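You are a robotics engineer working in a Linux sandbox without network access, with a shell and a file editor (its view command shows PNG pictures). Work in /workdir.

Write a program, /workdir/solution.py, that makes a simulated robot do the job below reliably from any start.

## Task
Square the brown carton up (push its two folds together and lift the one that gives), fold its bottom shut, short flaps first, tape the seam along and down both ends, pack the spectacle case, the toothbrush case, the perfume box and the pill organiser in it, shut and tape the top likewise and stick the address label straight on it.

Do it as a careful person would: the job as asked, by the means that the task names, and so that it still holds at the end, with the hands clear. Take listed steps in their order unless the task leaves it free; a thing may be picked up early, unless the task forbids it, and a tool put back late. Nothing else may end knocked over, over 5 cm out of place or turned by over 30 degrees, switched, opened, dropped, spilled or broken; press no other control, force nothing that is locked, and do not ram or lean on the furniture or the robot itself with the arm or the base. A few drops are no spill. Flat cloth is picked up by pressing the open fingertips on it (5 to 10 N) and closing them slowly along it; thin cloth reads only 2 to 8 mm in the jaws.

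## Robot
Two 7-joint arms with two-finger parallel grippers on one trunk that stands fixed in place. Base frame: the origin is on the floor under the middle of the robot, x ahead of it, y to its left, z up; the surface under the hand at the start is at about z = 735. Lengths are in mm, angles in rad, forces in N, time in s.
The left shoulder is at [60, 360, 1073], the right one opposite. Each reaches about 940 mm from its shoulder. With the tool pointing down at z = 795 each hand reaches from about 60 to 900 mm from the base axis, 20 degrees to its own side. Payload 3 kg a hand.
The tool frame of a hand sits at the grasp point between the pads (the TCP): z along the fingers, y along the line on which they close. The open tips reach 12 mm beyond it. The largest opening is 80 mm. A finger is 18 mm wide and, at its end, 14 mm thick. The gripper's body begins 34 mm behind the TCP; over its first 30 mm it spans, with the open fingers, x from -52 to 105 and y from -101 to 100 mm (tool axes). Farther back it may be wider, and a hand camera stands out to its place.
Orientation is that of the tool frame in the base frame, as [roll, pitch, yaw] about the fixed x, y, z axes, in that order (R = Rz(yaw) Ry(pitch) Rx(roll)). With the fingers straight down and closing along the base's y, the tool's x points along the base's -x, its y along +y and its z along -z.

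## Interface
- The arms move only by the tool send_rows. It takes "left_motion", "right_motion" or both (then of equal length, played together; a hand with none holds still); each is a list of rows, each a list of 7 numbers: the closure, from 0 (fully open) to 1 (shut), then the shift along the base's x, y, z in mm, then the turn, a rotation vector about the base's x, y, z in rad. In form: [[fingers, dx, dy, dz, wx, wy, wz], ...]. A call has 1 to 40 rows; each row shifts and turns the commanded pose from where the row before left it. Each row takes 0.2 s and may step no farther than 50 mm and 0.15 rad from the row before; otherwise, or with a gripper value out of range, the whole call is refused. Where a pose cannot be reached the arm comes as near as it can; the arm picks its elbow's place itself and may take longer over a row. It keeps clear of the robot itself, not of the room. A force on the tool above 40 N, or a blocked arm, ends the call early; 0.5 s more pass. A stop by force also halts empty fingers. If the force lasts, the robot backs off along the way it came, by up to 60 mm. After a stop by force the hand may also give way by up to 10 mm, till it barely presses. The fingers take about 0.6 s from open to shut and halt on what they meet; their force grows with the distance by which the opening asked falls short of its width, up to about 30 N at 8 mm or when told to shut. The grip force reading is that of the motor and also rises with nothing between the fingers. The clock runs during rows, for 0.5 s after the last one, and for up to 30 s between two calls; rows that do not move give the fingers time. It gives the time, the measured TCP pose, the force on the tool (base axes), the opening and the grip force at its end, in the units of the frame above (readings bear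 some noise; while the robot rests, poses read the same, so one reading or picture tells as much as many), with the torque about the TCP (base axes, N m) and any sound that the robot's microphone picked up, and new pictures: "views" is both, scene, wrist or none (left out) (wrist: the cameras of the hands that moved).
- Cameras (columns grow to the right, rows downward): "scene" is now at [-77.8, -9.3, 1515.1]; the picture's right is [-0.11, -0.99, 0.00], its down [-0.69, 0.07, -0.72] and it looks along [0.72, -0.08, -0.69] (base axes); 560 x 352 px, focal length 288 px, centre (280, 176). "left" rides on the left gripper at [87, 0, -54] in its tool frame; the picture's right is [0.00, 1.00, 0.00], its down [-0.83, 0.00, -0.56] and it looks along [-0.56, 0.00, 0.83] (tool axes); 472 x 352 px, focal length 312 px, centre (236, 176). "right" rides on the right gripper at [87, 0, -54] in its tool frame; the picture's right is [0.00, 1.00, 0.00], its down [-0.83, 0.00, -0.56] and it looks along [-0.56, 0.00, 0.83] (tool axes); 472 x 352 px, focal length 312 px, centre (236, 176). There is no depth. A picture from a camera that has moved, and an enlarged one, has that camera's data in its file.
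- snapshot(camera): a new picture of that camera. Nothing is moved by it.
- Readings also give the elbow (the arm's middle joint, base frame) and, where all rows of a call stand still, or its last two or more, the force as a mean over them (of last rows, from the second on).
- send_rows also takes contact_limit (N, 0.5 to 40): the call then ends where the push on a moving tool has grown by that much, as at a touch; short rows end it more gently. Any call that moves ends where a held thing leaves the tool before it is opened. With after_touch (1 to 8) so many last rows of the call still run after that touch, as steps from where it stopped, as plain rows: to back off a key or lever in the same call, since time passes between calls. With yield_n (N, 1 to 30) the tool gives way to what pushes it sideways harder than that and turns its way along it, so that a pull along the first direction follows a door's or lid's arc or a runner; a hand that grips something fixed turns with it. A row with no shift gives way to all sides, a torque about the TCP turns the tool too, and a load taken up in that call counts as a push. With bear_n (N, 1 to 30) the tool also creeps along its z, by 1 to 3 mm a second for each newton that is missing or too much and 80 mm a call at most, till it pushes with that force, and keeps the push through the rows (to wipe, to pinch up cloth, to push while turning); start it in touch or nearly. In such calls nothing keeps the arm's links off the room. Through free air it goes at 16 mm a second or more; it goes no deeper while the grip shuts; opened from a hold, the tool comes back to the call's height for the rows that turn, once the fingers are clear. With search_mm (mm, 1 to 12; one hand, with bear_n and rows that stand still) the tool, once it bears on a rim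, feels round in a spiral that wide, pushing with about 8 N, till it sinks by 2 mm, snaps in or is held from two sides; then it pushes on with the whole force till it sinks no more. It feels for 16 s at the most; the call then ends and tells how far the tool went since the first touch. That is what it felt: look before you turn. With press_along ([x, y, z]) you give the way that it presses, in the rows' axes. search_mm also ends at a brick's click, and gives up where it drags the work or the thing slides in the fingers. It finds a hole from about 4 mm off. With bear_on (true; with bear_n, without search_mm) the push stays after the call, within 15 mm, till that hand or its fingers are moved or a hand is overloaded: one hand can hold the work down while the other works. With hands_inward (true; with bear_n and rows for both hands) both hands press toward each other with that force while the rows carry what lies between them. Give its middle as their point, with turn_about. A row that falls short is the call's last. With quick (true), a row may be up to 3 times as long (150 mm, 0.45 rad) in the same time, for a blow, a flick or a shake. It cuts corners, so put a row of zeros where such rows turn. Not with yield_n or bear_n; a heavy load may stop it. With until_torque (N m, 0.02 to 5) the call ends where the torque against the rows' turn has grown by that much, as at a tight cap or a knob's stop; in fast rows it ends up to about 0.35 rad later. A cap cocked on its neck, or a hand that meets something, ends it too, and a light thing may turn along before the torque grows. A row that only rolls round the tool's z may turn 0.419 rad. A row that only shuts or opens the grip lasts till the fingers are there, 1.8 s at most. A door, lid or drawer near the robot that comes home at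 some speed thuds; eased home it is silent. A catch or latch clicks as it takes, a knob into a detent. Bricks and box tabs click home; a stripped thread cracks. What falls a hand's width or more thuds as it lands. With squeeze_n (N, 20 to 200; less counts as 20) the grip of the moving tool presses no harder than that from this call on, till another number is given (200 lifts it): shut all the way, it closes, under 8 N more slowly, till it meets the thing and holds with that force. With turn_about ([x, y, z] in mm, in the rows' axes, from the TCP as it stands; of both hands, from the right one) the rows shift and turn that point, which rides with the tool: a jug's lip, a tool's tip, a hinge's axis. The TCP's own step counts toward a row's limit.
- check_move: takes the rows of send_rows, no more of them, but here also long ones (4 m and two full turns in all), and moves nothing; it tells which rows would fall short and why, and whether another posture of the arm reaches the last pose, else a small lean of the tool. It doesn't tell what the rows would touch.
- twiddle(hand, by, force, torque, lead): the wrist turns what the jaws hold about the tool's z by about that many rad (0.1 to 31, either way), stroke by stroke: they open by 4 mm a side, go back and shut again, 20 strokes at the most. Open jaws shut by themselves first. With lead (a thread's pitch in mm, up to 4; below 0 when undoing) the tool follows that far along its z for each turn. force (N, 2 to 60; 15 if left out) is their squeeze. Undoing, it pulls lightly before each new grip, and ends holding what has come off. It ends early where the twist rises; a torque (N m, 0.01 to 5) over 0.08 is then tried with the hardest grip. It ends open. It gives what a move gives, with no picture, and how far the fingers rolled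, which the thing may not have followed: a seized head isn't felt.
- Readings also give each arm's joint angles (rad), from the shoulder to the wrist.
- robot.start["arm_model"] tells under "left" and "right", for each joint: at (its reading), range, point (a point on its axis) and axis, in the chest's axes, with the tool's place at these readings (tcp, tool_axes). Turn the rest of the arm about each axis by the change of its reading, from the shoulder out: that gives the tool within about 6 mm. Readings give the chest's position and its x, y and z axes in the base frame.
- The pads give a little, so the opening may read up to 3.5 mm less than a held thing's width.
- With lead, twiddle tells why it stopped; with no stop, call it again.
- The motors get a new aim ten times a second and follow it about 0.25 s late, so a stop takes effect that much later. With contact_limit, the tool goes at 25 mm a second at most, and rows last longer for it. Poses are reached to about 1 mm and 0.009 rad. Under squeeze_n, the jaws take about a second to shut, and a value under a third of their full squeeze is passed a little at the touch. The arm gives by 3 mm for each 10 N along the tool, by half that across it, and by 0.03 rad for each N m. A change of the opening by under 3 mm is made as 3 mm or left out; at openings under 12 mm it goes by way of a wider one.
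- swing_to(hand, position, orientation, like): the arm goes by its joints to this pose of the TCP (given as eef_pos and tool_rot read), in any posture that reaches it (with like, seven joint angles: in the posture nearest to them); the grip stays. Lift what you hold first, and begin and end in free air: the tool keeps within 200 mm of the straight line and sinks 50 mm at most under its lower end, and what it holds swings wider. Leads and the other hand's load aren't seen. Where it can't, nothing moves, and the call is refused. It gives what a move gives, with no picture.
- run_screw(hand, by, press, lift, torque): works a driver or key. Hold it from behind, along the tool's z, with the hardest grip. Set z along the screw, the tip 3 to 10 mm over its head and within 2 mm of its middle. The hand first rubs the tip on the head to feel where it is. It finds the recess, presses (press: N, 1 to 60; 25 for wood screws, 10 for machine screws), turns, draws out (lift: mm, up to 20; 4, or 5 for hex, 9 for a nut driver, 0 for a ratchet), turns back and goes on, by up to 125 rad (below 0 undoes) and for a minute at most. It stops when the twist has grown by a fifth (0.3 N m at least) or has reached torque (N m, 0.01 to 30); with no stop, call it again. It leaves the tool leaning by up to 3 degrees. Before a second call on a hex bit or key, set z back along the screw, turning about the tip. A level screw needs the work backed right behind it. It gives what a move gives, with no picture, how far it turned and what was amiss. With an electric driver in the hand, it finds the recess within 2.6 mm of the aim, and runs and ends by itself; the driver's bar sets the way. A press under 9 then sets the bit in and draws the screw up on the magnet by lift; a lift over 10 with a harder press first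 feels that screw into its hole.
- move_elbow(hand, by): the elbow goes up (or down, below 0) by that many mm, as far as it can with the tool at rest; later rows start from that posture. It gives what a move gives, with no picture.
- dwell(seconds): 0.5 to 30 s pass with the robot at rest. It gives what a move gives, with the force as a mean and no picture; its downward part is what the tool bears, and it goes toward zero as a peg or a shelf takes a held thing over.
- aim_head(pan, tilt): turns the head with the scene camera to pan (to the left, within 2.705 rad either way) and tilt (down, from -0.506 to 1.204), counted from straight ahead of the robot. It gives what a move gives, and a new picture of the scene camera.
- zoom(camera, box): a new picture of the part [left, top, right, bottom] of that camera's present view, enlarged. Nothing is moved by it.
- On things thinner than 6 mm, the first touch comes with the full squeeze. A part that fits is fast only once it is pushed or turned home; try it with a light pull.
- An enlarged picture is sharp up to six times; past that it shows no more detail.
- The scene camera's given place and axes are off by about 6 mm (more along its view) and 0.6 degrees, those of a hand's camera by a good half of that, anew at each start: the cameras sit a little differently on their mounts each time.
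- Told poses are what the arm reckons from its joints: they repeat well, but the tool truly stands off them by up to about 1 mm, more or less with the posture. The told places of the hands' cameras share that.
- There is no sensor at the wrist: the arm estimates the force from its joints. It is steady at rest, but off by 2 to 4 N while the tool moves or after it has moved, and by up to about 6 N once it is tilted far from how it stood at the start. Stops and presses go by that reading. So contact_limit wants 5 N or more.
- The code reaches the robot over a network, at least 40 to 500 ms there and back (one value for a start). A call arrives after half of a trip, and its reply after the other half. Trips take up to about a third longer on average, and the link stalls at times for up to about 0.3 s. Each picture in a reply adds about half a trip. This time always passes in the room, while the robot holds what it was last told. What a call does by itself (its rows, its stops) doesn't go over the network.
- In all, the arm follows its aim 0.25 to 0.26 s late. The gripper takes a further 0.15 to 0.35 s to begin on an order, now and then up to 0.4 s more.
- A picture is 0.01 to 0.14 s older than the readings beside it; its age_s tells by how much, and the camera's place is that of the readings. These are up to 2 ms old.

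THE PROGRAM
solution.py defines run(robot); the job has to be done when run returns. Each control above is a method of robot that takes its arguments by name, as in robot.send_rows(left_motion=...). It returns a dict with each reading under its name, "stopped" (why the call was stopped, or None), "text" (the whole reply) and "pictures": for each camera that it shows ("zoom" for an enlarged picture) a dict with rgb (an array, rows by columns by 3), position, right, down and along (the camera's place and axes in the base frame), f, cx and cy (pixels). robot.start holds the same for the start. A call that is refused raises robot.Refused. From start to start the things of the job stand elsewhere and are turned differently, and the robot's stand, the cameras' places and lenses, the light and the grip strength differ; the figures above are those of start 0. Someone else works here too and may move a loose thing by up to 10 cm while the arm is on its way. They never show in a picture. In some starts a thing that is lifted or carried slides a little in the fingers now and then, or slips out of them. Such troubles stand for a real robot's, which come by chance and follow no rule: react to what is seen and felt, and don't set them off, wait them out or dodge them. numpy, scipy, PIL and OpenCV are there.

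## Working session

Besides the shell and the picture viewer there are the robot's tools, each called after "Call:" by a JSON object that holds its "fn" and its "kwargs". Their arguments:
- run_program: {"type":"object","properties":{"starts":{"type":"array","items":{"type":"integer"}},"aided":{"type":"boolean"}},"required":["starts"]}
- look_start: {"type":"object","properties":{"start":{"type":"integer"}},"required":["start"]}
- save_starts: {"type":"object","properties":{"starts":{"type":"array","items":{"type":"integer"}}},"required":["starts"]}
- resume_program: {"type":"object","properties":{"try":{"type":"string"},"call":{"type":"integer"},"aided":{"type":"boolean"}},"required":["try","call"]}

Start 0 reads:
time_s: 0.0
left_eef_pos: [631.2, 297.4, 1039.8]
left_tool_rot: [-3.14, 0.0, -3.142]
left_contact_force: [0.0, 0.0, 0.0]
left_ft_torque: [0.0, 0.0, 0.0]
left_width: 80.1
left_grasp_force: 0.0
left_joint angles: [0.075, 0.108, 0.035, 2.014, -0.003, 1.019, 0.112]
left_elbow: [176.1, 347.9, 1377.9]
right_eef_pos: [533.3, -239.2, 991.2]
right_tool_rot: [-3.141, 0.0, -3.14]
right_contact_force: [0.0, 0.0, 0.0]
right_ft_torque: [0.0, 0.0, 0.0]
right_width: 80.1
right_grasp_force: 0.1
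right_joint angles: [0.161, -0.07, 0.089, 2.374, 0.009, 0.838, 0.243]
right_elbow: [118.0, -342.9, 1393.9]
chest position: [0.3, -0.1, 1072.9]
chest axes: [[1.0, 0.0, 0.0], [0.0, 1.0, 0.0], [0.0, 0.0, 1.0]]
head pan, tilt: [-0.106, 0.761]
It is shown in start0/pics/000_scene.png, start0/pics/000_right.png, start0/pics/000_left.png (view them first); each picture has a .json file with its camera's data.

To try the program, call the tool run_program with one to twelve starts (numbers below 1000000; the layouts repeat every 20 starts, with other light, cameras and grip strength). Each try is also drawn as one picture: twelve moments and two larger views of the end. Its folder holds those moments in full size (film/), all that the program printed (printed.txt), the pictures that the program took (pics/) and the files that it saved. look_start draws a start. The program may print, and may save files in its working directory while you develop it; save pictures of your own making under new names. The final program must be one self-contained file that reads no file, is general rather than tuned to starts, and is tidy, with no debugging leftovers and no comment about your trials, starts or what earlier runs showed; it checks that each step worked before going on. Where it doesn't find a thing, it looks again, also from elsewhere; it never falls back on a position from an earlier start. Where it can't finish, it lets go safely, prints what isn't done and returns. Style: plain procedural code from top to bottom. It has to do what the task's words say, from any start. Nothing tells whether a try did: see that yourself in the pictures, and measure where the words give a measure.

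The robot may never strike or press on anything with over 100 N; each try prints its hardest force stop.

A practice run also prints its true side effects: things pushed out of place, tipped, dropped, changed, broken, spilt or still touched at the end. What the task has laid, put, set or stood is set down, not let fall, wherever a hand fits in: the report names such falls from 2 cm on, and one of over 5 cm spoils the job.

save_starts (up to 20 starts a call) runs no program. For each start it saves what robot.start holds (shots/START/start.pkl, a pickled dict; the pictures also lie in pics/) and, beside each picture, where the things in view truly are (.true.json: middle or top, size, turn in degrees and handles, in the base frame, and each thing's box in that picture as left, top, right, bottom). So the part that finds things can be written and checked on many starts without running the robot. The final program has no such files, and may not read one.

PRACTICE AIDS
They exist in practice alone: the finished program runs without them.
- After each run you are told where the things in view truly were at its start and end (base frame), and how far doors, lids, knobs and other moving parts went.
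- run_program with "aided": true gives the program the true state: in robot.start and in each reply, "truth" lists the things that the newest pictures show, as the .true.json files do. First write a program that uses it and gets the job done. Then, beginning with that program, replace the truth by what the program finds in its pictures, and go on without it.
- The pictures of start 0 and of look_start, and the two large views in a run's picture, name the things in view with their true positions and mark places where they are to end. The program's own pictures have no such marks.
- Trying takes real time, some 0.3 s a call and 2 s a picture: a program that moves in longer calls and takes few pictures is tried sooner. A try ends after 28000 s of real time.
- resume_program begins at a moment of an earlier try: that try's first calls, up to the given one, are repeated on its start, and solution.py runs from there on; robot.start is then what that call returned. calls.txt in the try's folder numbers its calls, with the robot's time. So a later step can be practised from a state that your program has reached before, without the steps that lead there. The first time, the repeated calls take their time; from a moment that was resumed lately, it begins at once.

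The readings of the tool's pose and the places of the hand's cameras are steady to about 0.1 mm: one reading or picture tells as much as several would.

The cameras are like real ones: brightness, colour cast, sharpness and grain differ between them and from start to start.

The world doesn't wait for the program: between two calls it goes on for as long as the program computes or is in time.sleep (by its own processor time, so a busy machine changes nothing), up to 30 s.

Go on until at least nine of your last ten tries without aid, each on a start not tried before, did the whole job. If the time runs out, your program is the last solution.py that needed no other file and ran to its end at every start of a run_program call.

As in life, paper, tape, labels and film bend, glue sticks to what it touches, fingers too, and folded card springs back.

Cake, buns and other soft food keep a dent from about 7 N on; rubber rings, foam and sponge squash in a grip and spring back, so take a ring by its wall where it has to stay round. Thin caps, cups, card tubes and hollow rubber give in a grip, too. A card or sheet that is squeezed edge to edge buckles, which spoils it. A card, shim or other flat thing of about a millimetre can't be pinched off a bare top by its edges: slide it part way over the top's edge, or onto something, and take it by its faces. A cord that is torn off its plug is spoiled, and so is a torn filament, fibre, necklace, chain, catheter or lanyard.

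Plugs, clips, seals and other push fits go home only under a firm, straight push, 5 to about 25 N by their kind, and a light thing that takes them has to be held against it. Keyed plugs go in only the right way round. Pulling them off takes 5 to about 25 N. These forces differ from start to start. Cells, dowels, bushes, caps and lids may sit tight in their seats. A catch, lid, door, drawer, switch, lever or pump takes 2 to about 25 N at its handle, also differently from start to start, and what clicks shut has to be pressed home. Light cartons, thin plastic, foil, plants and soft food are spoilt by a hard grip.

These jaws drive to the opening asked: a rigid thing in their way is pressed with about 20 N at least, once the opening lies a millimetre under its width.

```bash
cd /workdir; ls -laR . | head -50; cat start0/pics/*.json; nproc; free -g; python3 -c "import sys; print(sys.version)"
```

```text
.:
total 16
drwxr-xr-x  4 agent agent 4096 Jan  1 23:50 .
drwxr-xr-x 22 root  root  4096 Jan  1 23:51 ..
drwxr-xr-x  2 agent agent 4096 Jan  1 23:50 pics
drwxr-xr-x  3 agent agent 4096 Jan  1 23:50 start0

./pics:
total 8
drwxr-xr-x 2 agent agent 4096 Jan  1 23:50 .
drwxr-xr-x 4 agent agent 4096 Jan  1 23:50 ..

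./start0:
total 12
drwxr-xr-x 3 agent agent 4096 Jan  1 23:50 .
drwxr-xr-x 4 agent agent 4096 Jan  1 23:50 ..
drwxr-xr-x 2 agent agent 4096 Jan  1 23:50 pics

./start0/pics:
total 688
drwxr-xr-x 2 agent agent   4096 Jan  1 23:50 .
drwxr-xr-x 3 agent agent   4096 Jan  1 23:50 ..
-rw-r--r-- 1 agent agent    195 Jan  1  1970 000_left.json
-rw-r--r-- 1 agent agent 202742 Jan  1  1970 000_left.png
-rw-r--r-- 1 agent agent    195 Jan  1  1970 000_right.json
-rw-r--r-- 1 agent agent 222419 Jan  1  1970 000_right.png
-rw-r--r-- 1 agent agent    196 Jan  1  1970 000_scene.json
-rw-r--r-- 1 agent agent 253858 Jan  1  1970 000_scene.png
{"position": [543.1, 297.1, 1093.4], "right": [-0.0005, 1.0, -0.0011], "down": [0.8277, 0.0011, 0.5611], "along": [0.5611, -0.0005, -0.8277], "f": 312.1, "cx": 236.0, "cy": 176.0, "age_s": 0.019}{"position": [446.6, -240.1, 1044.5], "right": [-0.0015, 1.0, -0.0004], "down": [0.8274, 0.0015, 0.5616], "along": [0.5616, 0.0005, -0.8274], "f": 312.1, "cx": 236.0, "cy": 176.0, "age_s": 0.042}{"position": [-77.8, -9.3, 1515.1], "right": [-0.1071, -0.9943, 0.0], "down": [-0.6854, 0.0738, -0.7244], "along": [0.7202, -0.0776, -0.6894], "f": 287.9, "cx": 280.0, "cy": 176.0, "age_s": 0.044}2
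               total        used        free      shared  buff/cache   available
Mem:               3           0           3           0           0           3
Swap:              0           0           0
3.13.15 (main, Aug  5 2026, 12:25:43) [GCC 15.3.0]
```

View /workdir/start0/pics/000_scene.png

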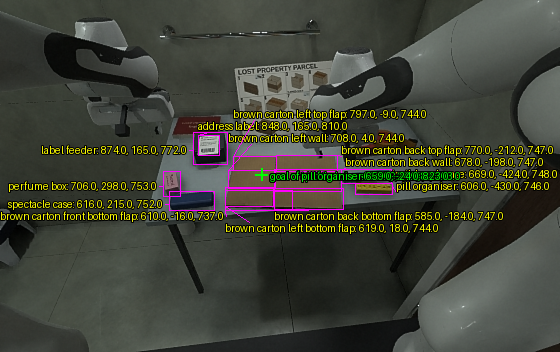

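View /workdir/start0/pics/000_right.png

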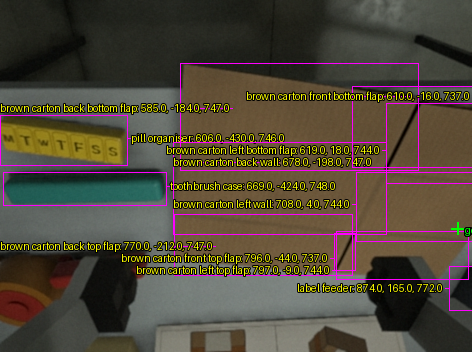

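View /workdir/start0/pics/000_left.png

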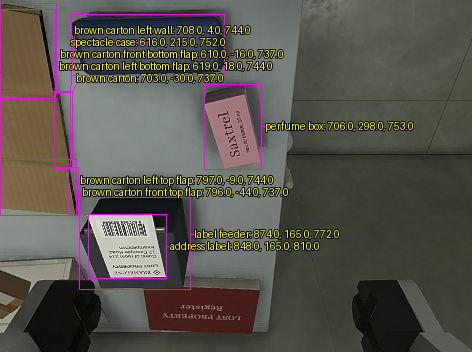

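Call:
{"fn": "save_starts", "kwargs": {"starts": [0,1,2,3,4,5,6,7,8,9,10,11,12,13,14,15,16,17,18,19]}}

```text
shots/0: start.pkl, pics/000_scene.true.json, pics/000_right.true.json, pics/000_left.true.json
shots/1: start.pkl, pics/000_scene.true.json, pics/000_right.true.json, pics/000_left.true.json
shots/2: start.pkl, pics/000_scene.true.json, pics/000_right.true.json, pics/000_left.true.json
shots/3: start.pkl, pics/000_scene.true.json, pics/000_right.true.json, pics/000_left.true.json
shots/4: start.pkl, pics/000_scene.true.json, pics/000_right.true.json, pics/000_left.true.json
shots/5: start.pkl, pics/000_scene.true.json, pics/000_right.true.json, pics/000_left.true.json
shots/6: start.pkl, pics/000_scene.true.json, pics/000_right.true.json, pics/000_left.true.json
shots/7: start.pkl, pics/000_scene.true.json, pics/000_right.true.json, pics/000_left.true.json
shots/8: start.pkl, pics/000_scene.true.json, pics/000_right.true.json, pics/000_left.true.json
shots/9: start.pkl, pics/000_scene.true.json, pics/000_right.true.json, pics/000_left.true.json
shots/10: start.pkl, pics/000_scene.true.json, pics/000_right.true.json, pics/000_left.true.json
shots/11: start.pkl, pics/000_scene.true.json, pics/000_right.true.json, pics/000_left.true.json
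shots/12: start.pkl, pics/000_scene.true.json, pics/000_right.true.json, pics/000_left.true.json
shots/13: start.pkl, pics/000_scene.true.json, pics/000_right.true.json, pics/000_left.true.json
shots/14: start.pkl, pics/000_scene.true.json, pics/000_right.true.json, pics/000_left.true.json
shots/15: start.pkl, pics/000_scene.true.json, pics/000_right.true.json, pics/000_left.true.json
shots/16: start.pkl, pics/000_scene.true.json, pics/000_right.true.json, pics/000_left.true.json
shots/17: start.pkl, pics/000_scene.true.json, pics/000_right.true.json, pics/000_left.true.json
shots/18: start.pkl, pics/000_scene.true.json, pics/000_right.true.json, pics/000_left.true.json
shots/19: start.pkl, pics/000_scene.true.json, pics/000_right.true.json, pics/000_left.true.json
```

Call:
{"fn": "look_start", "kwargs": {"start": 1}}

```text
time_s: 0.0
left_eef_pos: [553.4, 314.5, 1012.8]
left_tool_rot: [-3.142, 0.0, -3.142]
left_contact_force: [0.0, 0.0, 0.0]
left_ft_torque: [0.0, 0.0, 0.0]
left_width: 79.9
left_grasp_force: 0.0
left_joint angles: [0.037, -0.084, 0.056, 2.327, 0.005, 0.897, 0.087]
left_elbow: [115.9, 353.0, 1395.0]
right_eef_pos: [554.0, -206.9, 1000.3]
right_tool_rot: [3.14, 0.0, 3.14]
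right_contact_force: [0.0, 0.0, 0.0]
right_ft_torque: [0.0, 0.0, 0.0]
right_width: 79.9
right_grasp_force: 0.0
right_joint angles: [0.216, -0.005, 0.082, 2.269, 0.002, 0.878, 0.302]
right_elbow: [136.9, -336.1, 1389.0]
chest position: [0.1, 0.1, 1073.0]
chest axes: [[1.0, 0.0, 0.0], [0.0, 1.0, 0.0], [0.0, 0.0, 1.0]]
head pan, tilt: [0.021, 0.744]
pictures: runs/002_start1/pics/000_scene.png, runs/002_start1/pics/000_right.png, runs/002_start1/pics/000_left.png
```

```bash
cd /workdir; ls shots/0/pics; python3 - <<'E'
import json,pickle
d=json.load(open('shots/0/pics/000_scene.true.json'))
for t in (d if isinstance(d,list) else d.items()): print(t)
s=pickle.load(open('shots/0/start.pkl','rb'))
for k,v in s.items():
    if k!='pictures': print(k,v)
print(s['pictures'].keys(), s['pictures']['scene'].keys())
E
```

```text
000_left.json
000_left.png
000_left.true.json
000_right.json
000_right.png
000_right.true.json
000_scene.json
000_scene.png
000_scene.true.json
('time_s', 0.0)
('things', [{'name': 'brown carton', 'centre': [703.0, -30.0, 737.0], 'size': [240.0, 101.0, 4.0], 'yaw': -99.0, 'tilt': 0, 'foot_top_z': [735.0, 738.0]}, {'name': 'spectacle case', 'centre': [616.0, 215.0, 752.0], 'size': [145.0, 52.0, 34.0], 'yaw': -89.0, 'tilt': 0, 'foot_top_z': [735.0, 769.0], 'box': [169, 191, 214, 210]}, {'name': 'brown carton inside', 'top': [659.0, -24.0, 823.0], 'size': [228.0, 158.0], 'yaw': -99.0}, {'name': 'toothbrush case', 'centre': [669.0, -424.0, 748.0], 'size': [185.0, 32.0, 26.0], 'yaw': -88.0, 'tilt': 0, 'foot_top_z': [735.0, 761.0], 'box': [341, 169, 391, 183]}, {'name': 'perfume box', 'centre': [706.0, 298.0, 753.0], 'size': [85.0, 45.0, 36.0], 'yaw': -166.0, 'tilt': 0, 'foot_top_z': [735.0, 771.0], 'box': [163, 171, 180, 196]}, {'name': 'pill organiser', 'centre':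 [606.0, -430.0, 746.0], 'size': [125.0, 34.0, 22.0], 'yaw': 81.0, 'tilt': 0, 'foot_top_z': [735.0, 757.0], 'box': [355, 183, 392, 194]}, {'name': 'address label', 'centre': [848.0, 165.0, 810.0], 'size': [76.0, 114.0, 0.0], 'yaw': -89.0, 'tilt': 0, 'foot_top_z': [809.0, 811.0], 'box': [198, 135, 219, 155]}, {'name': 'brown carton back bottom flap', 'centre': [585.0, -184.0, 747.0], 'handles': [[545.0, -218.0, 747.0]], 'moves': 'turns', 'axis': [-0.15, -0.99, 0.0], 'pivot': [627.0, -191.0, 747.0], 'now': 0.0, 'shut_open': [90.0, 0.0], 'box': [274, 188, 343, 209]}, {'name': 'brown carton back wall', 'centre': [678.0, -198.0, 747.0], 'moves': 'turns', 'axis': [-0.99, 0.15, 0.0], 'pivot': [660.0, -317.0, 745.0], 'now': 178.0, 'shut_open': [90.0, 0.0], 'box': [274, 169, 341, 191]}, {'name': 'brown carton back top flap', 'centre': [770.0, -212.0, 747.0], 'handles': [[805.0, -218.0, 747.0]], 'moves': 'turns', 'axis': [0.15, 0.99, 0.0], 'pivot': [728.0, -206.0, 747.0], 'now': 0.0, 'shut_open': [90.0, 0.0], 'box': [276, 155, 337, 171]}, {'name': 'brown carton front bottom flap', 'centre': [610.0, -16.0, 737.0], 'handles': [[582.0, 27.0, 737.0]], 'moves': 'turns', 'axis': [0.15, 0.99, 0.0], 'pivot': [653.0, -23.0, 737.0], 'now': 0.0, 'shut_open': [90.0, 0.0], 'box': [225, 190, 292, 210]}, {'name': 'brown carton left bottom flap', 'centre': [619.0, 18.0, 744.0], 'handles': [[581.0, -4.0, 745.0]], 'moves': 'turns', 'axis': [-0.15, -0.99, 0.03], 'pivot': [662.0, 11.0, 744.0], 'now': 0.0, 'shut_open': [90.0, 0.0], 'box': [225, 187, 273, 206]}, {'name': 'label feeder', 'centre': [874.0, 165.0, 772.0], 'size': [120.0, 118.0, 75.0], 'yaw': -89.0, 'tilt': 0, 'foot_top_z': [735.0, 810.0], 'box': [193, 132, 227, 164]}, {'name': 'brown carton left wall', 'centre': [708.0, 4.0, 744.0], 'moves':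 'turns', 'axis': [-0.99, 0.15, 0.0], 'pivot': [696.0, -80.0, 745.0], 'now': 2.0, 'shut_open': [90.0, 0.0], 'box': [228, 170, 275, 188]}, {'name': 'brown carton front top flap', 'centre': [796.0, -44.0, 737.0], 'handles': [[830.0, -50.0, 737.0]], 'moves': 'turns', 'axis': [-0.15, -0.99, 0.0], 'pivot': [753.0, -38.0, 737.0], 'now': 0.0, 'shut_open': [90.0, 0.0]}, {'name': 'brown carton left top flap', 'centre': [797.0, -9.0, 744.0], 'handles': [[832.0, -14.0, 744.0]], 'moves': 'turns', 'axis': [0.15, 0.99, -0.03], 'pivot': [755.0, -3.0, 744.0], 'now': 0.0, 'shut_open': [90.0, 0.0], 'box': [233, 156, 276, 170]}])
stopped None
text time_s: 0.0
left_eef_pos: [631.2, 297.4, 1039.8]
left_tool_rot: [-3.14, 0.0, -3.142]
left_contact_force: [0.0, 0.0, 0.0]
left_ft_torque: [0.0, 0.0, 0.0]
left_width: 80.1
left_grasp_force: 0.0
left_joint angles: [0.075, 0.108, 0.035, 2.014, -0.003, 1.019, 0.112]
left_elbow: [176.1, 347.9, 1377.9]
right_eef_pos: [533.3, -239.2, 991.2]
right_tool_rot: [-3.141, 0.0, -3.14]
right_contact_force: [0.0, 0.0, 0.0]
right_ft_torque: [0.0, 0.0, 0.0]
right_width: 80.1
right_grasp_force: 0.1
right_joint angles: [0.161, -0.07, 0.089, 2.374, 0.009, 0.838, 0.243]
right_elbow: [118.0, -342.9, 1393.9]
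chest position: [0.3, -0.1, 1072.9]
chest axes: [[1.0, 0.0, 0.0], [0.0, 1.0, 0.0], [0.0, 0.0, 1.0]]
head pan, tilt: [-0.106, 0.761]
time_s 0.0
left_eef_pos [631.2, 297.4, 1039.8]
left_tool_rot [-3.14, 0.0, -3.142]
left_contact_force [0.0, 0.0, 0.0]
left_ft_torque [0.0, 0.0, 0.0]
left_width 80.1
left_grasp_force 0.0
left_joint angles [0.075, 0.108, 0.035, 2.014, -0.003, 1.019, 0.112]
left_elbow [176.1, 347.9, 1377.9]
right_eef_pos [533.3, -239.2, 991.2]
right_tool_rot [-3.141, 0.0, -3.14]
right_contact_force [0.0, 0.0, 0.0]
right_ft_torque [0.0, 0.0, 0.0]
right_width 80.1
right_grasp_force 0.1
right_joint angles [0.161, -0.07, 0.089, 2.374, 0.009, 0.838, 0.243]
right_elbow [118.0, -342.9, 1393.9]
chest position [0.3, -0.1, 1072.9]
chest axes [[1.0, 0.0, 0.0], [0.0, 1.0, 0.0], [0.0, 0.0, 1.0]]
head pan, tilt [-0.106, 0.761]
arm_model {'left': {'at': [0.07505, 0.10891, 0.03491, 2.01446, -0.00332, 1.01857, 0.11222], 'range': [[-2.86234, 2.86234], [-1.72788, 1.72788], [-2.86234, 2.86234], [0.10472, 3.03687], [-2.86234, 2.86234], [-0.57596, 3.12414], [-3.64774, 2.07694]], 'point': [[60.0, 360.0, 0.0], [60.0, 360.0, 0.0], [94.2, 357.4, 314.1], [175.8, 348.4, 305.2], [543.6, 307.4, 173.8], [543.6, 307.4, 173.8], [631.0, 297.5, 66.8]], 'axis': [[0.0, 0.0, -1.0], [0.075, 0.9972, 0.0], [-0.1084, 0.0082, -0.9941], [0.1095, 0.994, -0.0038], [-0.8459, 0.0952, 0.5249], [0.1112, 0.9938, -0.0009], [0.0005, 0.0009, 1.0]], 'slides': [False, False, False, False, False, False, False], 'tcp': [631.0, 297.4, -33.2], 'tool_axes': [[-1.0, -0.0007, 0.0005], [-0.0007, 1.0, -0.0009], [-0.0005, -0.0009, -1.0]]}, 'right': {'at': [0.1604, -0.07034, 0.08936, 2.37435, 0.0082, 0.83741, 0.24243], 'range': [[-2.86234, 2.86234], [-1.72788, 1.72788], [-2.86234, 2.86234], [0.10472, 3.03687], [-2.86234, 2.86234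], [-0.57596, 3.12414], [-3.64774, 2.07694]], 'point': [[60.0, -360.0, 0.0], [60.0, -360.0, 0.0], [38.1, -363.6, 315.2], [117.8, -343.2, 321.0], [448.0, -260.3, 125.2], [448.0, -260.3, 125.2], [533.4, -239.0, 18.2]], 'axis': [[0.0, 0.0, 1.0], [-0.1598, 0.9872, 0.0], [-0.0694, -0.0112, 0.9975], [-0.247, 0.969, -0.0063], [0.7209, 0.1794, -0.6694], [-0.2417, 0.9704, -0.0002], [0.0, -0.0001, -1.0]], 'slides': [False, False, False, False, False, False, False], 'tcp': [533.4, -239.0, -81.8], 'tool_axes': [[-1.0, -0.0016, 0.0], [-0.0016, 1.0, -0.0001], [0.0, -0.0001, -1.0]]}}
dict_keys(['scene', 'right', 'left']) dict_keys(['position', 'right', 'down', 'along', 'f', 'cx', 'cy', 'age_s', 'rgb'])
```

View /workdir/runs/002_start1/pics/000_scene.png

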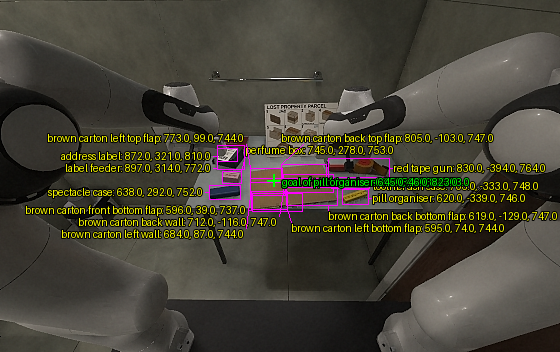

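```bash
cd /workdir; python3 - <<'E'
import json,pickle
import numpy as np
from PIL import Image
names={}
for s in range(20):
    T={}
    for c in ['scene','left','right']:
        d=json.load(open(f'shots/{s}/pics/000_{c}.true.json'))
        for t in d['things']: T[t['name']]=t
    print('---',s)
    for n,t in T.items():
        if 'flap' in n or 'wall' in n: continue
        print('  ',n,{k:v for k,v in t.items() if k not in('name','box','tilt','foot_top_z')})
ims=[]
for s in range(20):
    p=pickle.load(open(f'shots/{s}/start.pkl','rb'))['pictures']['scene']['rgb']
    ims.append(np.array(Image.fromarray(p[50:260,130:450]).resize((480,315),Image.LANCZOS)))
M=np.vstack([np.hstack(ims[i*4:i*4+4]) for i in range(5)])
Image.fromarray(M).save('m.png')
E
```

```text
--- 0
   brown carton {'centre': [703.0, -30.0, 737.0], 'size': [240.0, 101.0, 4.0], 'yaw': -99.0}
   spectacle case {'centre': [616.0, 215.0, 752.0], 'size': [145.0, 52.0, 34.0], 'yaw': -89.0}
   brown carton inside {'top': [659.0, -24.0, 823.0], 'size': [228.0, 158.0], 'yaw': -99.0}
   toothbrush case {'centre': [669.0, -424.0, 748.0], 'size': [185.0, 32.0, 26.0], 'yaw': -88.0}
   perfume box {'centre': [706.0, 298.0, 753.0], 'size': [85.0, 45.0, 36.0], 'yaw': -166.0}
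   pill organiser {'centre': [606.0, -430.0, 746.0], 'size': [125.0, 34.0, 22.0], 'yaw': 81.0}
   address label {'centre': [848.0, 165.0, 810.0], 'size': [76.0, 114.0, 0.0], 'yaw': -89.0}
   label feeder {'centre': [874.0, 165.0, 772.0], 'size': [120.0, 118.0, 75.0], 'yaw': -89.0}
--- 1
   brown carton {'centre': [689.0, 52.0, 737.0], 'size': [240.0, 101.0, 4.0], 'yaw': -82.0}
   spectacle case {'centre': [638.0, 292.0, 752.0], 'size': [145.0, 52.0, 34.0], 'yaw': -79.0}
   brown carton inside {'top': [645.0, 46.0, 823.0], 'size': [228.0, 158.0], 'yaw': -82.0}
   toothbrush case {'centre': [706.0, -333.0, 748.0], 'size': [185.0, 32.0, 26.0], 'yaw': -93.0}
   perfume box {'centre': [745.0, 278.0, 753.0], 'size': [85.0, 45.0, 36.0], 'yaw': 81.0}
   pill organiser {'centre': [620.0, -339.0, 746.0], 'size': [125.0, 34.0, 22.0], 'yaw': 113.0}
   address label {'centre': [872.0, 321.0, 810.0], 'size': [76.0, 114.0, 0.0], 'yaw': -108.0}
   label feeder {'centre': [897.0, 314.0, 772.0], 'size': [120.0, 118.0, 75.0], 'yaw': -108.0}
   red tape gun {'centre': [830.0, -394.0, 764.0], 'size': [307.0, 125.0, 58.0], 'yaw': -89.0, 'handles': [[811.0, -301.0, 764.0]]}
--- 2
   brown carton {'centre': [698.0, 14.0, 737.0], 'size': [240.0, 101.0, 4.0], 'yaw': -77.0}
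   spectacle case {'centre': [678.0, 262.0, 752.0], 'size': [145.0, 52.0, 34.0], 'yaw': -82.0}
   brown carton inside {'top': [655.0, 3.0, 823.0], 'size': [228.0, 158.0], 'yaw': -77.0}
   toothbrush case {'centre': [794.0, -379.0, 748.0], 'size': [185.0, 32.0, 26.0], 'yaw': -77.0}
   perfume box {'centre': [797.0, 283.0, 753.0], 'size': [85.0, 45.0, 36.0], 'yaw': 127.0}
   pill organiser {'centre': [706.0, -405.0, 746.0], 'size': [125.0, 34.0, 22.0], 'yaw': 109.0}
   address label {'centre': [898.0, 250.0, 810.0], 'size': [76.0, 114.0, 0.0], 'yaw': -89.0}
   label feeder {'centre': [924.0, 250.0, 772.0], 'size': [120.0, 118.0, 75.0], 'yaw': -89.0}
--- 3
   brown carton {'centre': [737.0, 53.0, 737.0], 'size': [240.0, 101.0, 4.0], 'yaw': -90.0}
   spectacle case {'centre': [622.0, 313.0, 752.0], 'size': [145.0, 52.0, 34.0], 'yaw': -88.0}
   brown carton inside {'top': [692.0, 53.0, 823.0], 'size': [228.0, 158.0], 'yaw': -90.0}
   toothbrush case {'centre': [692.0, -372.0, 748.0], 'size': [185.0, 32.0, 26.0], 'yaw': -92.0}
   perfume box {'centre': [723.0, 221.0, 753.0], 'size': [85.0, 45.0, 36.0], 'yaw': -14.0}
   pill organiser {'centre': [617.0, -357.0, 746.0], 'size': [125.0, 34.0, 22.0], 'yaw': -93.0}
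   address label {'centre': [837.0, 313.0, 810.0], 'size': [76.0, 114.0, 0.0], 'yaw': -90.0}
   label feeder {'centre': [863.0, 313.0, 772.0], 'size': [120.0, 118.0, 75.0], 'yaw': -90.0}
--- 4
   brown carton {'centre': [705.0, 61.0, 737.0], 'size': [240.0, 101.0, 4.0], 'yaw': -91.0}
   spectacle case {'centre': [610.0, 357.0, 752.0], 'size': [145.0, 52.0, 34.0], 'yaw': -79.0}
   brown carton inside {'top': [660.0, 62.0, 823.0], 'size': [228.0, 158.0], 'yaw': -91.0}
   toothbrush case {'centre': [692.0, -372.0, 748.0], 'size': [185.0, 32.0, 26.0], 'yaw': -92.0}
   perfume box {'centre': [723.0, 288.0, 753.0], 'size': [85.0, 45.0, 36.0], 'yaw': -150.0}
   pill organiser {'centre': [628.0, -419.0, 746.0], 'size': [125.0, 34.0, 22.0], 'yaw': -95.0}
   address label {'centre': [882.0, 314.0, 810.0], 'size': [76.0, 114.0, 0.0], 'yaw': -84.0}
--- 5
   brown carton {'centre': [659.0, 58.0, 737.0], 'size': [240.0, 101.0, 4.0], 'yaw': -89.0}
   spectacle case {'centre': [626.0, 357.0, 752.0], 'size': [145.0, 52.0, 34.0], 'yaw': -88.0}
   brown carton inside {'top': [614.0, 57.0, 823.0], 'size': [228.0, 158.0], 'yaw': -89.0}
   toothbrush case {'centre': [686.0, -412.0, 748.0], 'size': [185.0, 32.0, 26.0], 'yaw': 80.0}
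   perfume box {'centre': [719.0, 303.0, 753.0], 'size': [85.0, 45.0, 36.0], 'yaw': -91.0}
   pill organiser {'centre': [605.0, -299.0, 746.0], 'size': [125.0, 34.0, 22.0], 'yaw': -81.0}
   address label {'centre': [820.0, 357.0, 810.0], 'size': [76.0, 114.0, 0.0], 'yaw': -109.0}
--- 6
   spectacle case {'centre': [710.0, 220.0, 752.0], 'size': [145.0, 52.0, 34.0], 'yaw': -112.0}
   brown carton inside {'top': [658.0, -24.0, 823.0], 'size': [228.0, 158.0], 'yaw': -76.0}
   toothbrush case {'centre': [742.0, -467.0, 748.0], 'size': [185.0, 32.0, 26.0], 'yaw': -99.0}
   perfume box {'centre': [781.0, 355.0, 753.0], 'size': [85.0, 45.0, 36.0], 'yaw': -163.0}
   pill organiser {'centre': [658.0, -460.0, 746.0], 'size': [125.0, 34.0, 22.0], 'yaw': 71.0}
   address label {'centre': [888.0, 249.0, 810.0], 'size': [76.0, 114.0, 0.0], 'yaw': -80.0}
--- 7
   brown carton {'centre': [737.0, -47.0, 737.0], 'size': [240.0, 101.0, 4.0], 'yaw': -90.0}
   spectacle case {'centre': [641.0, 293.0, 752.0], 'size': [145.0, 52.0, 34.0], 'yaw': -9.0}
   brown carton inside {'top': [692.0, -47.0, 823.0], 'size': [228.0, 158.0], 'yaw': -90.0}
   toothbrush case {'centre': [705.0, -534.0, 748.0], 'size': [185.0, 32.0, 26.0], 'yaw': -80.0}
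   perfume box {'centre': [734.0, 127.0, 753.0], 'size': [85.0, 45.0, 36.0], 'yaw': 114.0}
   pill organiser {'centre': [622.0, -515.0, 746.0], 'size': [125.0, 34.0, 22.0], 'yaw': -107.0}
   address label {'centre': [837.0, 213.0, 810.0], 'size': [76.0, 114.0, 0.0], 'yaw': -90.0}
   label feeder {'centre': [863.0, 213.0, 772.0], 'size': [120.0, 118.0, 75.0], 'yaw': -90.0}
--- 8
   brown carton {'centre': [750.0, -22.0, 737.0], 'size': [240.0, 101.0, 4.0], 'yaw': -89.0}
   spectacle case {'centre': [754.0, 335.0, 752.0], 'size': [145.0, 52.0, 34.0], 'yaw': -20.0}
   brown carton inside {'top': [706.0, -23.0, 823.0], 'size': [228.0, 158.0], 'yaw': -89.0}
   toothbrush case {'centre': [756.0, -414.0, 748.0], 'size': [185.0, 32.0, 26.0], 'yaw': -89.0}
   perfume box {'centre': [745.0, 177.0, 753.0], 'size': [85.0, 45.0, 36.0], 'yaw': -102.0}
   pill organiser {'centre': [652.0, -378.0, 746.0], 'size': [125.0, 34.0, 22.0], 'yaw': -102.0}
   address label {'centre': [908.0, 299.0, 810.0], 'size': [76.0, 114.0, 0.0], 'yaw': -73.0}
--- 9
   brown carton {'centre': [737.0, 53.0, 737.0], 'size': [240.0, 101.0, 4.0], 'yaw': -90.0}
   spectacle case {'centre': [595.0, 297.0, 752.0], 'size': [145.0, 52.0, 34.0], 'yaw': -89.0}
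   brown carton inside {'top': [692.0, 53.0, 823.0], 'size': [228.0, 158.0], 'yaw': -90.0}
   toothbrush case {'centre': [692.0, -372.0, 748.0], 'size': [185.0, 32.0, 26.0], 'yaw': -92.0}
   perfume box {'centre': [735.0, 301.0, 753.0], 'size': [85.0, 45.0, 36.0], 'yaw': 102.0}
   pill organiser {'centre': [617.0, -357.0, 746.0], 'size': [125.0, 34.0, 22.0], 'yaw': -93.0}
   address label {'centre': [837.0, 313.0, 810.0], 'size': [76.0, 114.0, 0.0], 'yaw': -90.0}
   red tape gun {'centre': [846.0, -396.0, 764.0], 'size': [307.0, 125.0, 58.0], 'yaw': -80.0, 'handles': [[813.0, -307.0, 764.0]]}
--- 10
   brown carton {'centre': [691.0, -17.0, 737.0], 'size': [240.0, 101.0, 4.0], 'yaw': -85.0}
   spectacle case {'centre': [685.0, 354.0, 752.0], 'size': [145.0, 52.0, 34.0], 'yaw': 160.0}
   brown carton inside {'top': [647.0, -21.0, 823.0], 'size': [228.0, 158.0], 'yaw': -85.0}
   toothbrush case {'centre': [740.0, -427.0, 748.0], 'size': [185.0, 32.0, 26.0], 'yaw': -84.0}
   perfume box {'centre': [740.0, 189.0, 753.0], 'size': [85.0, 45.0, 36.0], 'yaw': 49.0}
   pill organiser {'centre': [671.0, -442.0, 746.0], 'size': [125.0, 34.0, 22.0], 'yaw': -92.0}
   address label {'centre': [901.0, 306.0, 810.0], 'size': [76.0, 114.0, 0.0], 'yaw': -96.0}
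   label feeder {'centre': [927.0, 304.0, 772.0], 'size': [120.0, 118.0, 75.0], 'yaw': -96.0}
--- 11
   brown carton {'centre': [681.0, 51.0, 737.0], 'size': [240.0, 101.0, 4.0], 'yaw': -87.0}
   spectacle case {'centre': [734.0, 364.0, 752.0], 'size': [145.0, 52.0, 34.0], 'yaw': 178.0}
   brown carton inside {'top': [637.0, 49.0, 823.0], 'size': [228.0, 158.0], 'yaw': -87.0}
   toothbrush case {'centre': [699.0, -358.0, 748.0], 'size': [185.0, 32.0, 26.0], 'yaw': -94.0}
   perfume box {'centre': [700.0, 249.0, 753.0], 'size': [85.0, 45.0, 36.0], 'yaw': -137.0}
   pill organiser {'centre': [641.0, -369.0, 746.0], 'size': [125.0, 34.0, 22.0], 'yaw': -93.0}
   address label {'centre': [870.0, 265.0, 810.0], 'size': [76.0, 114.0, 0.0], 'yaw': -78.0}
   red tape gun {'centre': [817.0, -394.0, 764.0], 'size': [307.0, 125.0, 58.0], 'yaw': -89.0, 'handles': [[798.0, -301.0, 764.0]]}
--- 12
   brown carton {'centre': [739.0, 56.0, 737.0], 'size': [240.0, 101.0, 4.0], 'yaw': -95.0}
   spectacle case {'centre': [617.0, 334.0, 752.0], 'size': [145.0, 52.0, 34.0], 'yaw': 74.0}
   brown carton inside {'top': [695.0, 61.0, 823.0], 'size': [228.0, 158.0], 'yaw': -95.0}
   toothbrush case {'centre': [646.0, -363.0, 748.0], 'size': [185.0, 32.0, 26.0], 'yaw': -89.0}
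   perfume box {'centre': [715.0, 367.0, 753.0], 'size': [85.0, 45.0, 36.0], 'yaw': 70.0}
   pill organiser {'centre': [583.0, -393.0, 746.0], 'size': [125.0, 34.0, 22.0], 'yaw': -78.0}
   address label {'centre': [808.0, 271.0, 810.0], 'size': [76.0, 114.0, 0.0], 'yaw': -99.0}
   label feeder {'centre': [834.0, 267.0, 772.0], 'size': [120.0, 118.0, 75.0], 'yaw': -99.0}
--- 13
   brown carton {'centre': [737.0, -147.0, 737.0], 'size': [240.0, 101.0, 4.0], 'yaw': -90.0}
   spectacle case {'centre': [622.0, 113.0, 752.0], 'size': [145.0, 52.0, 34.0], 'yaw': -88.0}
   brown carton inside {'top': [692.0, -147.0, 823.0], 'size': [228.0, 158.0], 'yaw': -90.0}
   toothbrush case {'centre': [694.0, -624.0, 748.0], 'size': [185.0, 32.0, 26.0], 'yaw': -83.0}
   perfume box {'centre': [723.0, 136.0, 753.0], 'size': [85.0, 45.0, 36.0], 'yaw': 121.0}
   pill organiser {'centre': [632.0, -601.0, 746.0], 'size': [125.0, 34.0, 22.0], 'yaw': 93.0}
   address label {'centre': [837.0, 113.0, 810.0], 'size': [76.0, 114.0, 0.0], 'yaw': -90.0}
   label feeder {'centre': [863.0, 113.0, 772.0], 'size': [120.0, 118.0, 75.0], 'yaw': -90.0}
--- 14
   brown carton {'centre': [713.0, -28.0, 737.0], 'size': [240.0, 101.0, 4.0], 'yaw': -93.0}
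   spectacle case {'centre': [615.0, 276.0, 752.0], 'size': [145.0, 52.0, 34.0], 'yaw': 95.0}
   brown carton inside {'top': [668.0, -26.0, 823.0], 'size': [228.0, 158.0], 'yaw': -93.0}
   toothbrush case {'centre': [673.0, -465.0, 748.0], 'size': [185.0, 32.0, 26.0], 'yaw': -82.0}
   perfume box {'centre': [703.0, 228.0, 753.0], 'size': [85.0, 45.0, 36.0], 'yaw': -72.0}
   pill organiser {'centre': [591.0, -396.0, 746.0], 'size': [125.0, 34.0, 22.0], 'yaw': 77.0}
   address label {'centre': [814.0, 200.0, 810.0], 'size': [76.0, 114.0, 0.0], 'yaw': -93.0}
   label feeder {'centre': [840.0, 199.0, 772.0], 'size': [120.0, 118.0, 75.0], 'yaw': -93.0}
--- 15
   spectacle case {'centre': [770.0, 271.0, 752.0], 'size': [145.0, 52.0, 34.0], 'yaw': 172.0}
   brown carton inside {'top': [699.0, -43.0, 823.0], 'size': [228.0, 158.0], 'yaw': -85.0}
   toothbrush case {'centre': [809.0, -458.0, 748.0], 'size': [185.0, 32.0, 26.0], 'yaw': -89.0}
   perfume box {'centre': [840.0, 164.0, 753.0], 'size': [85.0, 45.0, 36.0], 'yaw': 66.0}
   pill organiser {'centre': [714.0, -547.0, 746.0], 'size': [125.0, 34.0, 22.0], 'yaw': -65.0}
   address label {'centre': [947.0, 223.0, 810.0], 'size': [76.0, 114.0, 0.0], 'yaw': -72.0}
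--- 16
   brown carton {'centre': [737.0, 53.0, 737.0], 'size': [240.0, 101.0, 4.0], 'yaw': -90.0}
   spectacle case {'centre': [622.0, 313.0, 752.0], 'size': [145.0, 52.0, 34.0], 'yaw': -88.0}
   brown carton inside {'top': [692.0, 53.0, 823.0], 'size': [228.0, 158.0], 'yaw': -90.0}
   toothbrush case {'centre': [692.0, -372.0, 748.0], 'size': [185.0, 32.0, 26.0], 'yaw': -92.0}
   perfume box {'centre': [729.0, 304.0, 753.0], 'size': [85.0, 45.0, 36.0], 'yaw': 129.0}
   pill organiser {'centre': [603.0, -428.0, 746.0], 'size': [125.0, 34.0, 22.0], 'yaw': 126.0}
   address label {'centre': [837.0, 313.0, 810.0], 'size': [76.0, 114.0, 0.0], 'yaw': -90.0}
   red tape gun {'centre': [846.0, -396.0, 764.0], 'size': [307.0, 125.0, 58.0], 'yaw': -80.0, 'handles': [[813.0, -307.0, 764.0]]}
   label feeder {'centre': [863.0, 313.0, 772.0], 'size': [120.0, 118.0, 75.0], 'yaw': -90.0}
--- 17
   brown carton {'centre': [671.0, 37.0, 737.0], 'size': [240.0, 101.0, 4.0], 'yaw': -75.0}
   spectacle case {'centre': [600.0, 315.0, 752.0], 'size': [145.0, 52.0, 34.0], 'yaw': -87.0}
   brown carton inside {'top': [628.0, 25.0, 823.0], 'size': [228.0, 158.0], 'yaw': -75.0}
   toothbrush case {'centre': [694.0, -362.0, 748.0], 'size': [185.0, 32.0, 26.0], 'yaw': -98.0}
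   perfume box {'centre': [745.0, 358.0, 753.0], 'size': [85.0, 45.0, 36.0], 'yaw': -38.0}
   pill organiser {'centre': [601.0, -351.0, 746.0], 'size': [125.0, 34.0, 22.0], 'yaw': -98.0}
   address label {'centre': [886.0, 332.0, 810.0], 'size': [76.0, 114.0, 0.0], 'yaw': -92.0}
   label feeder {'centre': [912.0, 331.0, 772.0], 'size': [120.0, 118.0, 75.0], 'yaw': -92.0}
--- 18
   brown carton {'centre': [684.0, 21.0, 737.0], 'size': [240.0, 101.0, 4.0], 'yaw': -76.0}
   spectacle case {'centre': [659.0, 221.0, 752.0], 'size': [145.0, 52.0, 34.0], 'yaw': -175.0}
   brown carton inside {'top': [640.0, 10.0, 823.0], 'size': [228.0, 158.0], 'yaw': -76.0}
   toothbrush case {'centre': [705.0, -421.0, 748.0], 'size': [185.0, 32.0, 26.0], 'yaw': 69.0}
   perfume box {'centre': [638.0, 381.0, 753.0], 'size': [85.0, 45.0, 36.0], 'yaw': 96.0}
   pill organiser {'centre': [597.0, -389.0, 746.0], 'size': [125.0, 34.0, 22.0], 'yaw': -77.0}
   address label {'centre': [840.0, 323.0, 810.0], 'size': [76.0, 114.0, 0.0], 'yaw': -104.0}
   label feeder {'centre': [865.0, 317.0, 772.0], 'size': [120.0, 118.0, 75.0], 'yaw': -104.0}
--- 19
   spectacle case {'centre': [617.0, 146.0, 752.0], 'size': [145.0, 52.0, 34.0], 'yaw': -92.0}
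   brown carton inside {'top': [678.0, -71.0, 823.0], 'size': [228.0, 158.0], 'yaw': -96.0}
   toothbrush case {'centre': [732.0, -461.0, 748.0], 'size': [185.0, 32.0, 26.0], 'yaw': -107.0}
   perfume box {'centre': [752.0, 290.0, 753.0], 'size': [85.0, 45.0, 36.0], 'yaw': -64.0}
   pill organiser {'centre': [619.0, -421.0, 746.0], 'size': [125.0, 34.0, 22.0], 'yaw': 76.0}
   address label {'centre': [878.0, 208.0, 810.0], 'size': [76.0, 114.0, 0.0], 'yaw': -106.0}
```

View /workdir/m.png

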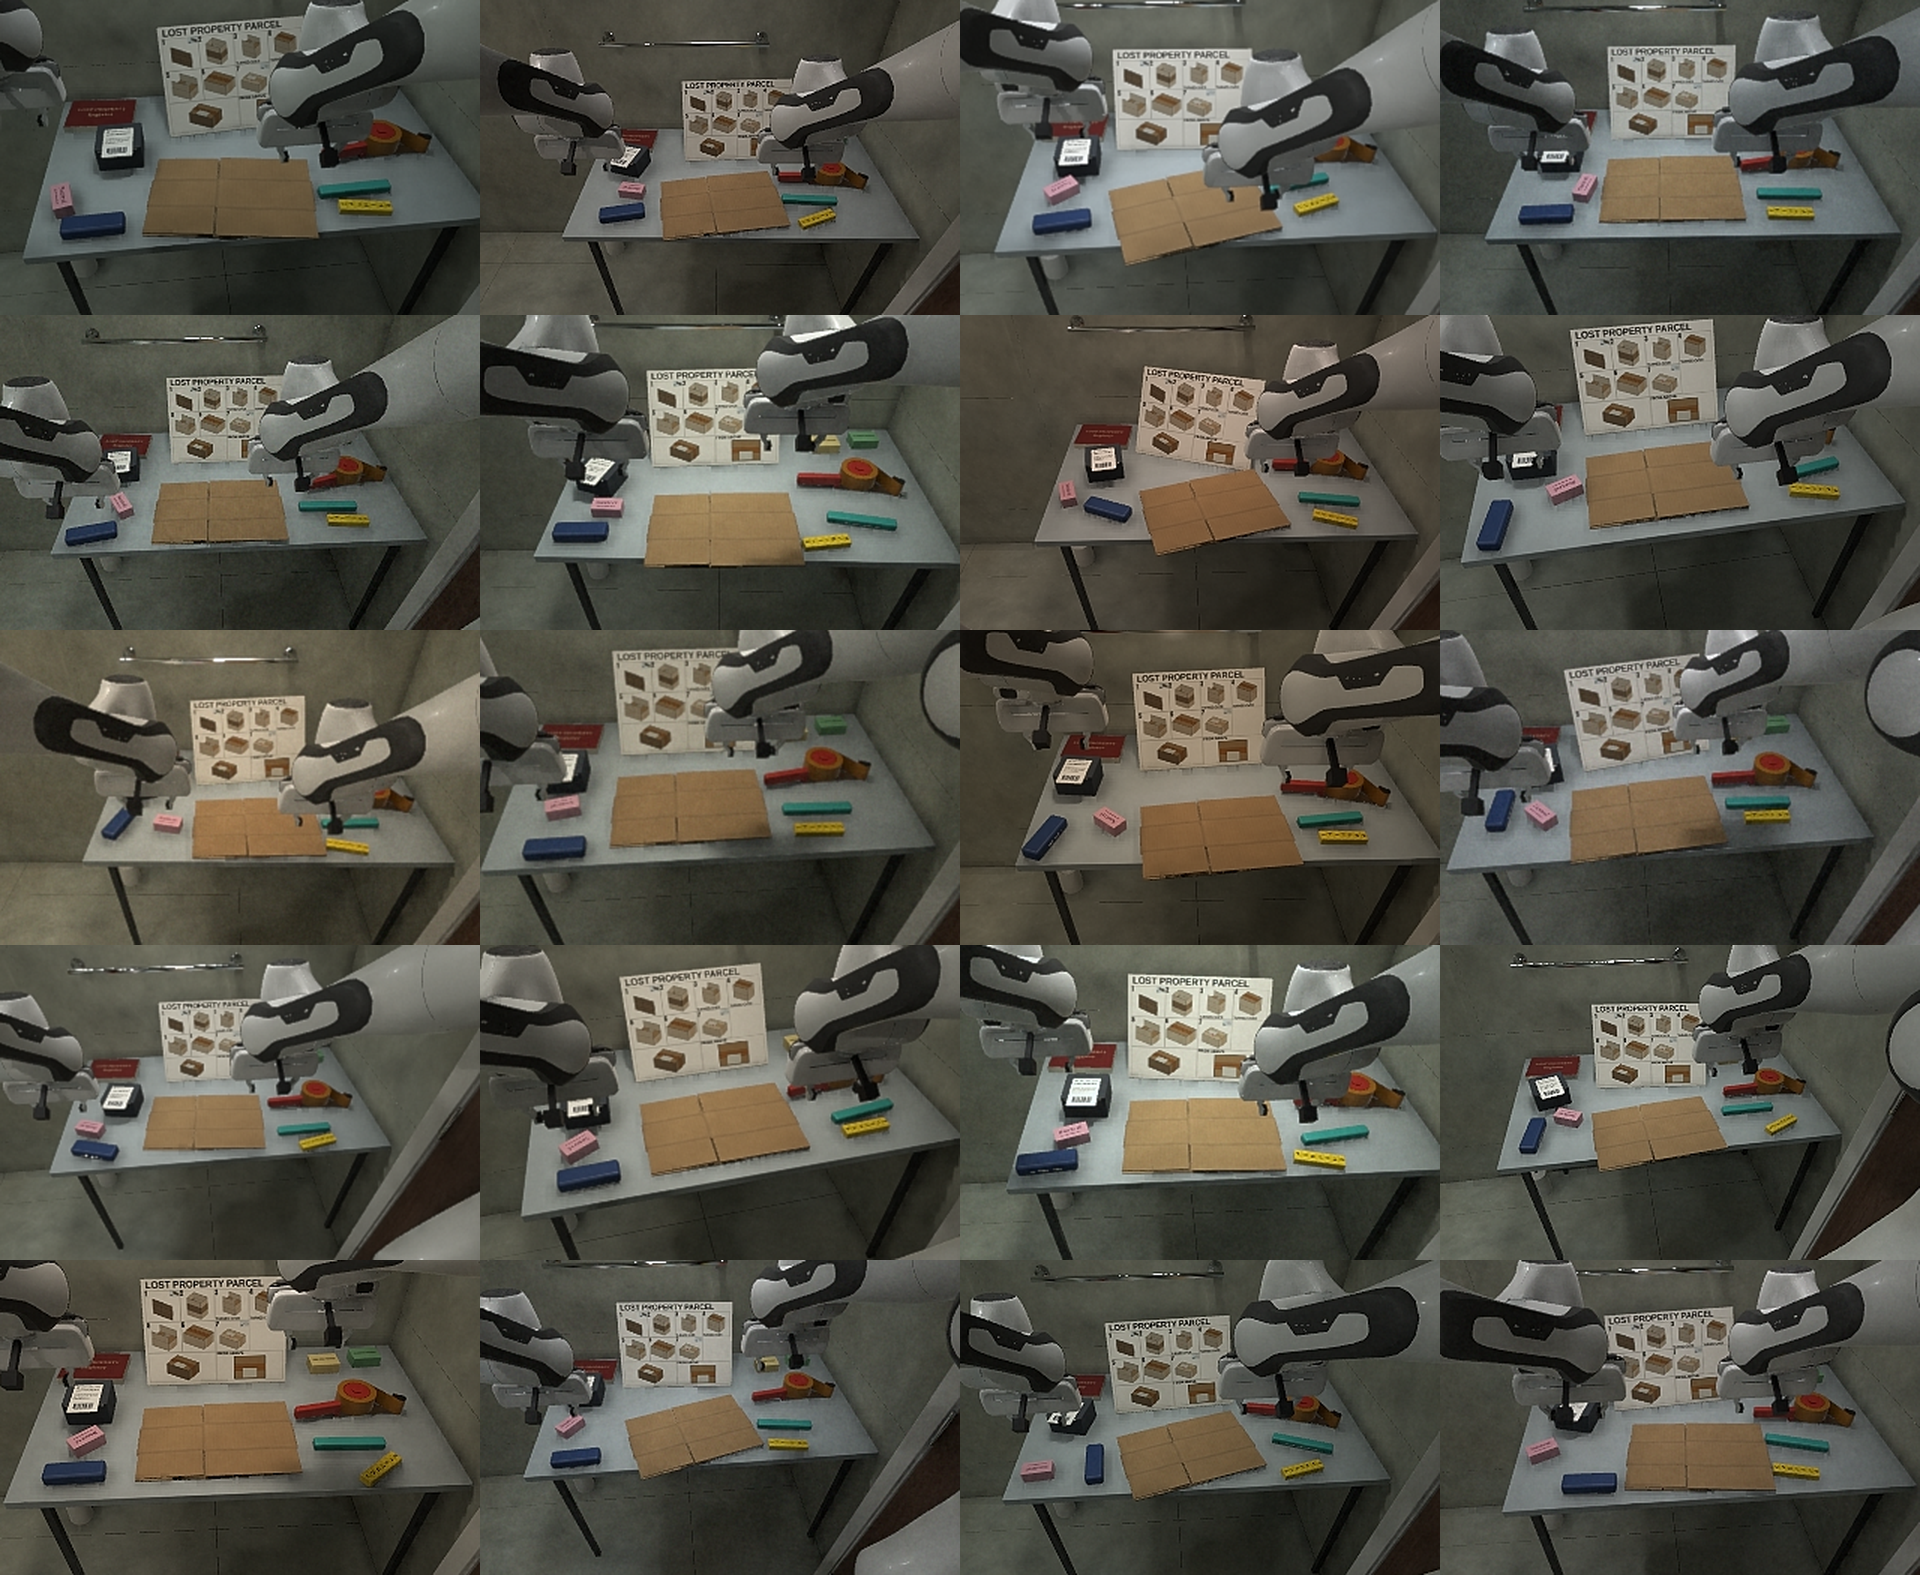

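```bash
cd /workdir; mkdir -p dev; cat > solution.py <<'E'
import numpy as np
from scipy.spatial.transform import Rotation as Rot
from PIL import Image
def pose(r,h):
    return np.array(r[h+'_eef_pos'],float), Rot.from_euler('xyz',r[h+'_tool_rot']).as_matrix()
def rows(r,h,p,R,g=0):
    p0,R0=pose(r,h)
    d=np.array(p)-p0; w=Rot.from_matrix(R@R0.T).as_rotvec()
    n=int(max(np.linalg.norm(d)/45,np.linalg.norm(w)/0.14))+1
    return [[g,*(d/n),*(w/n)]]*n
def save(r,k,n): Image.fromarray(r['pictures'][k]['rgb']).save(n+'.png')
D=np.diag([-1.,1,-1])
def run(robot):
    r=robot.start
    print([m for m in dir(robot) if not m.startswith('_')])
    r=robot.send_rows(left_motion=rows(r,'left',[450,520,1100],D))
    r=robot.send_rows(right_motion=rows(r,'right',[450,-620,1100],D))
    print(r['text'])
    r=robot.aim_head(pan=0,tilt=0.7); save(r,'scene','a')
    print(r['text'])
    P=r['pictures']['scene']
    def px(X):
        d=np.array(X)-P['position']; z=d@P['along']
        return P['cx']+P['f']*(d@P['right'])/z,P['cy']+P['f']*(d@P['down'])/z
    for n,X,w in [('board',[1010,-30,850],60),('gun',[846,-396,764],50),('feeder',[863,313,772],35),('carton',[737,-30,737],70),('rear',[1050,-400,760],50)]:
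        u,v=px(X)
        r=robot.zoom(camera='scene',box=[int(u-w),int(v-w*.7),int(u+w),int(v+w*.7)]); save(r,'zoom',n)
        print(r['text'], {k:v for k,v in r['pictures']['zoom'].items() if k!='rgb'}, r['pictures']['zoom']['rgb'].shape)
    r=robot.send_rows(right_motion=rows(r,'right',[760,-390,950],D),views='both'); save(r,'right','gun_top')
    print(r['text'])
    print(r.get('truth'))
    r=robot.send_rows(left_motion=rows(r,'left',[800,313,930],D),views='both'); save(r,'left','feeder_top')
    print(r['text'])
    print(r.get('truth'))
E
```

```text
(no output)
```

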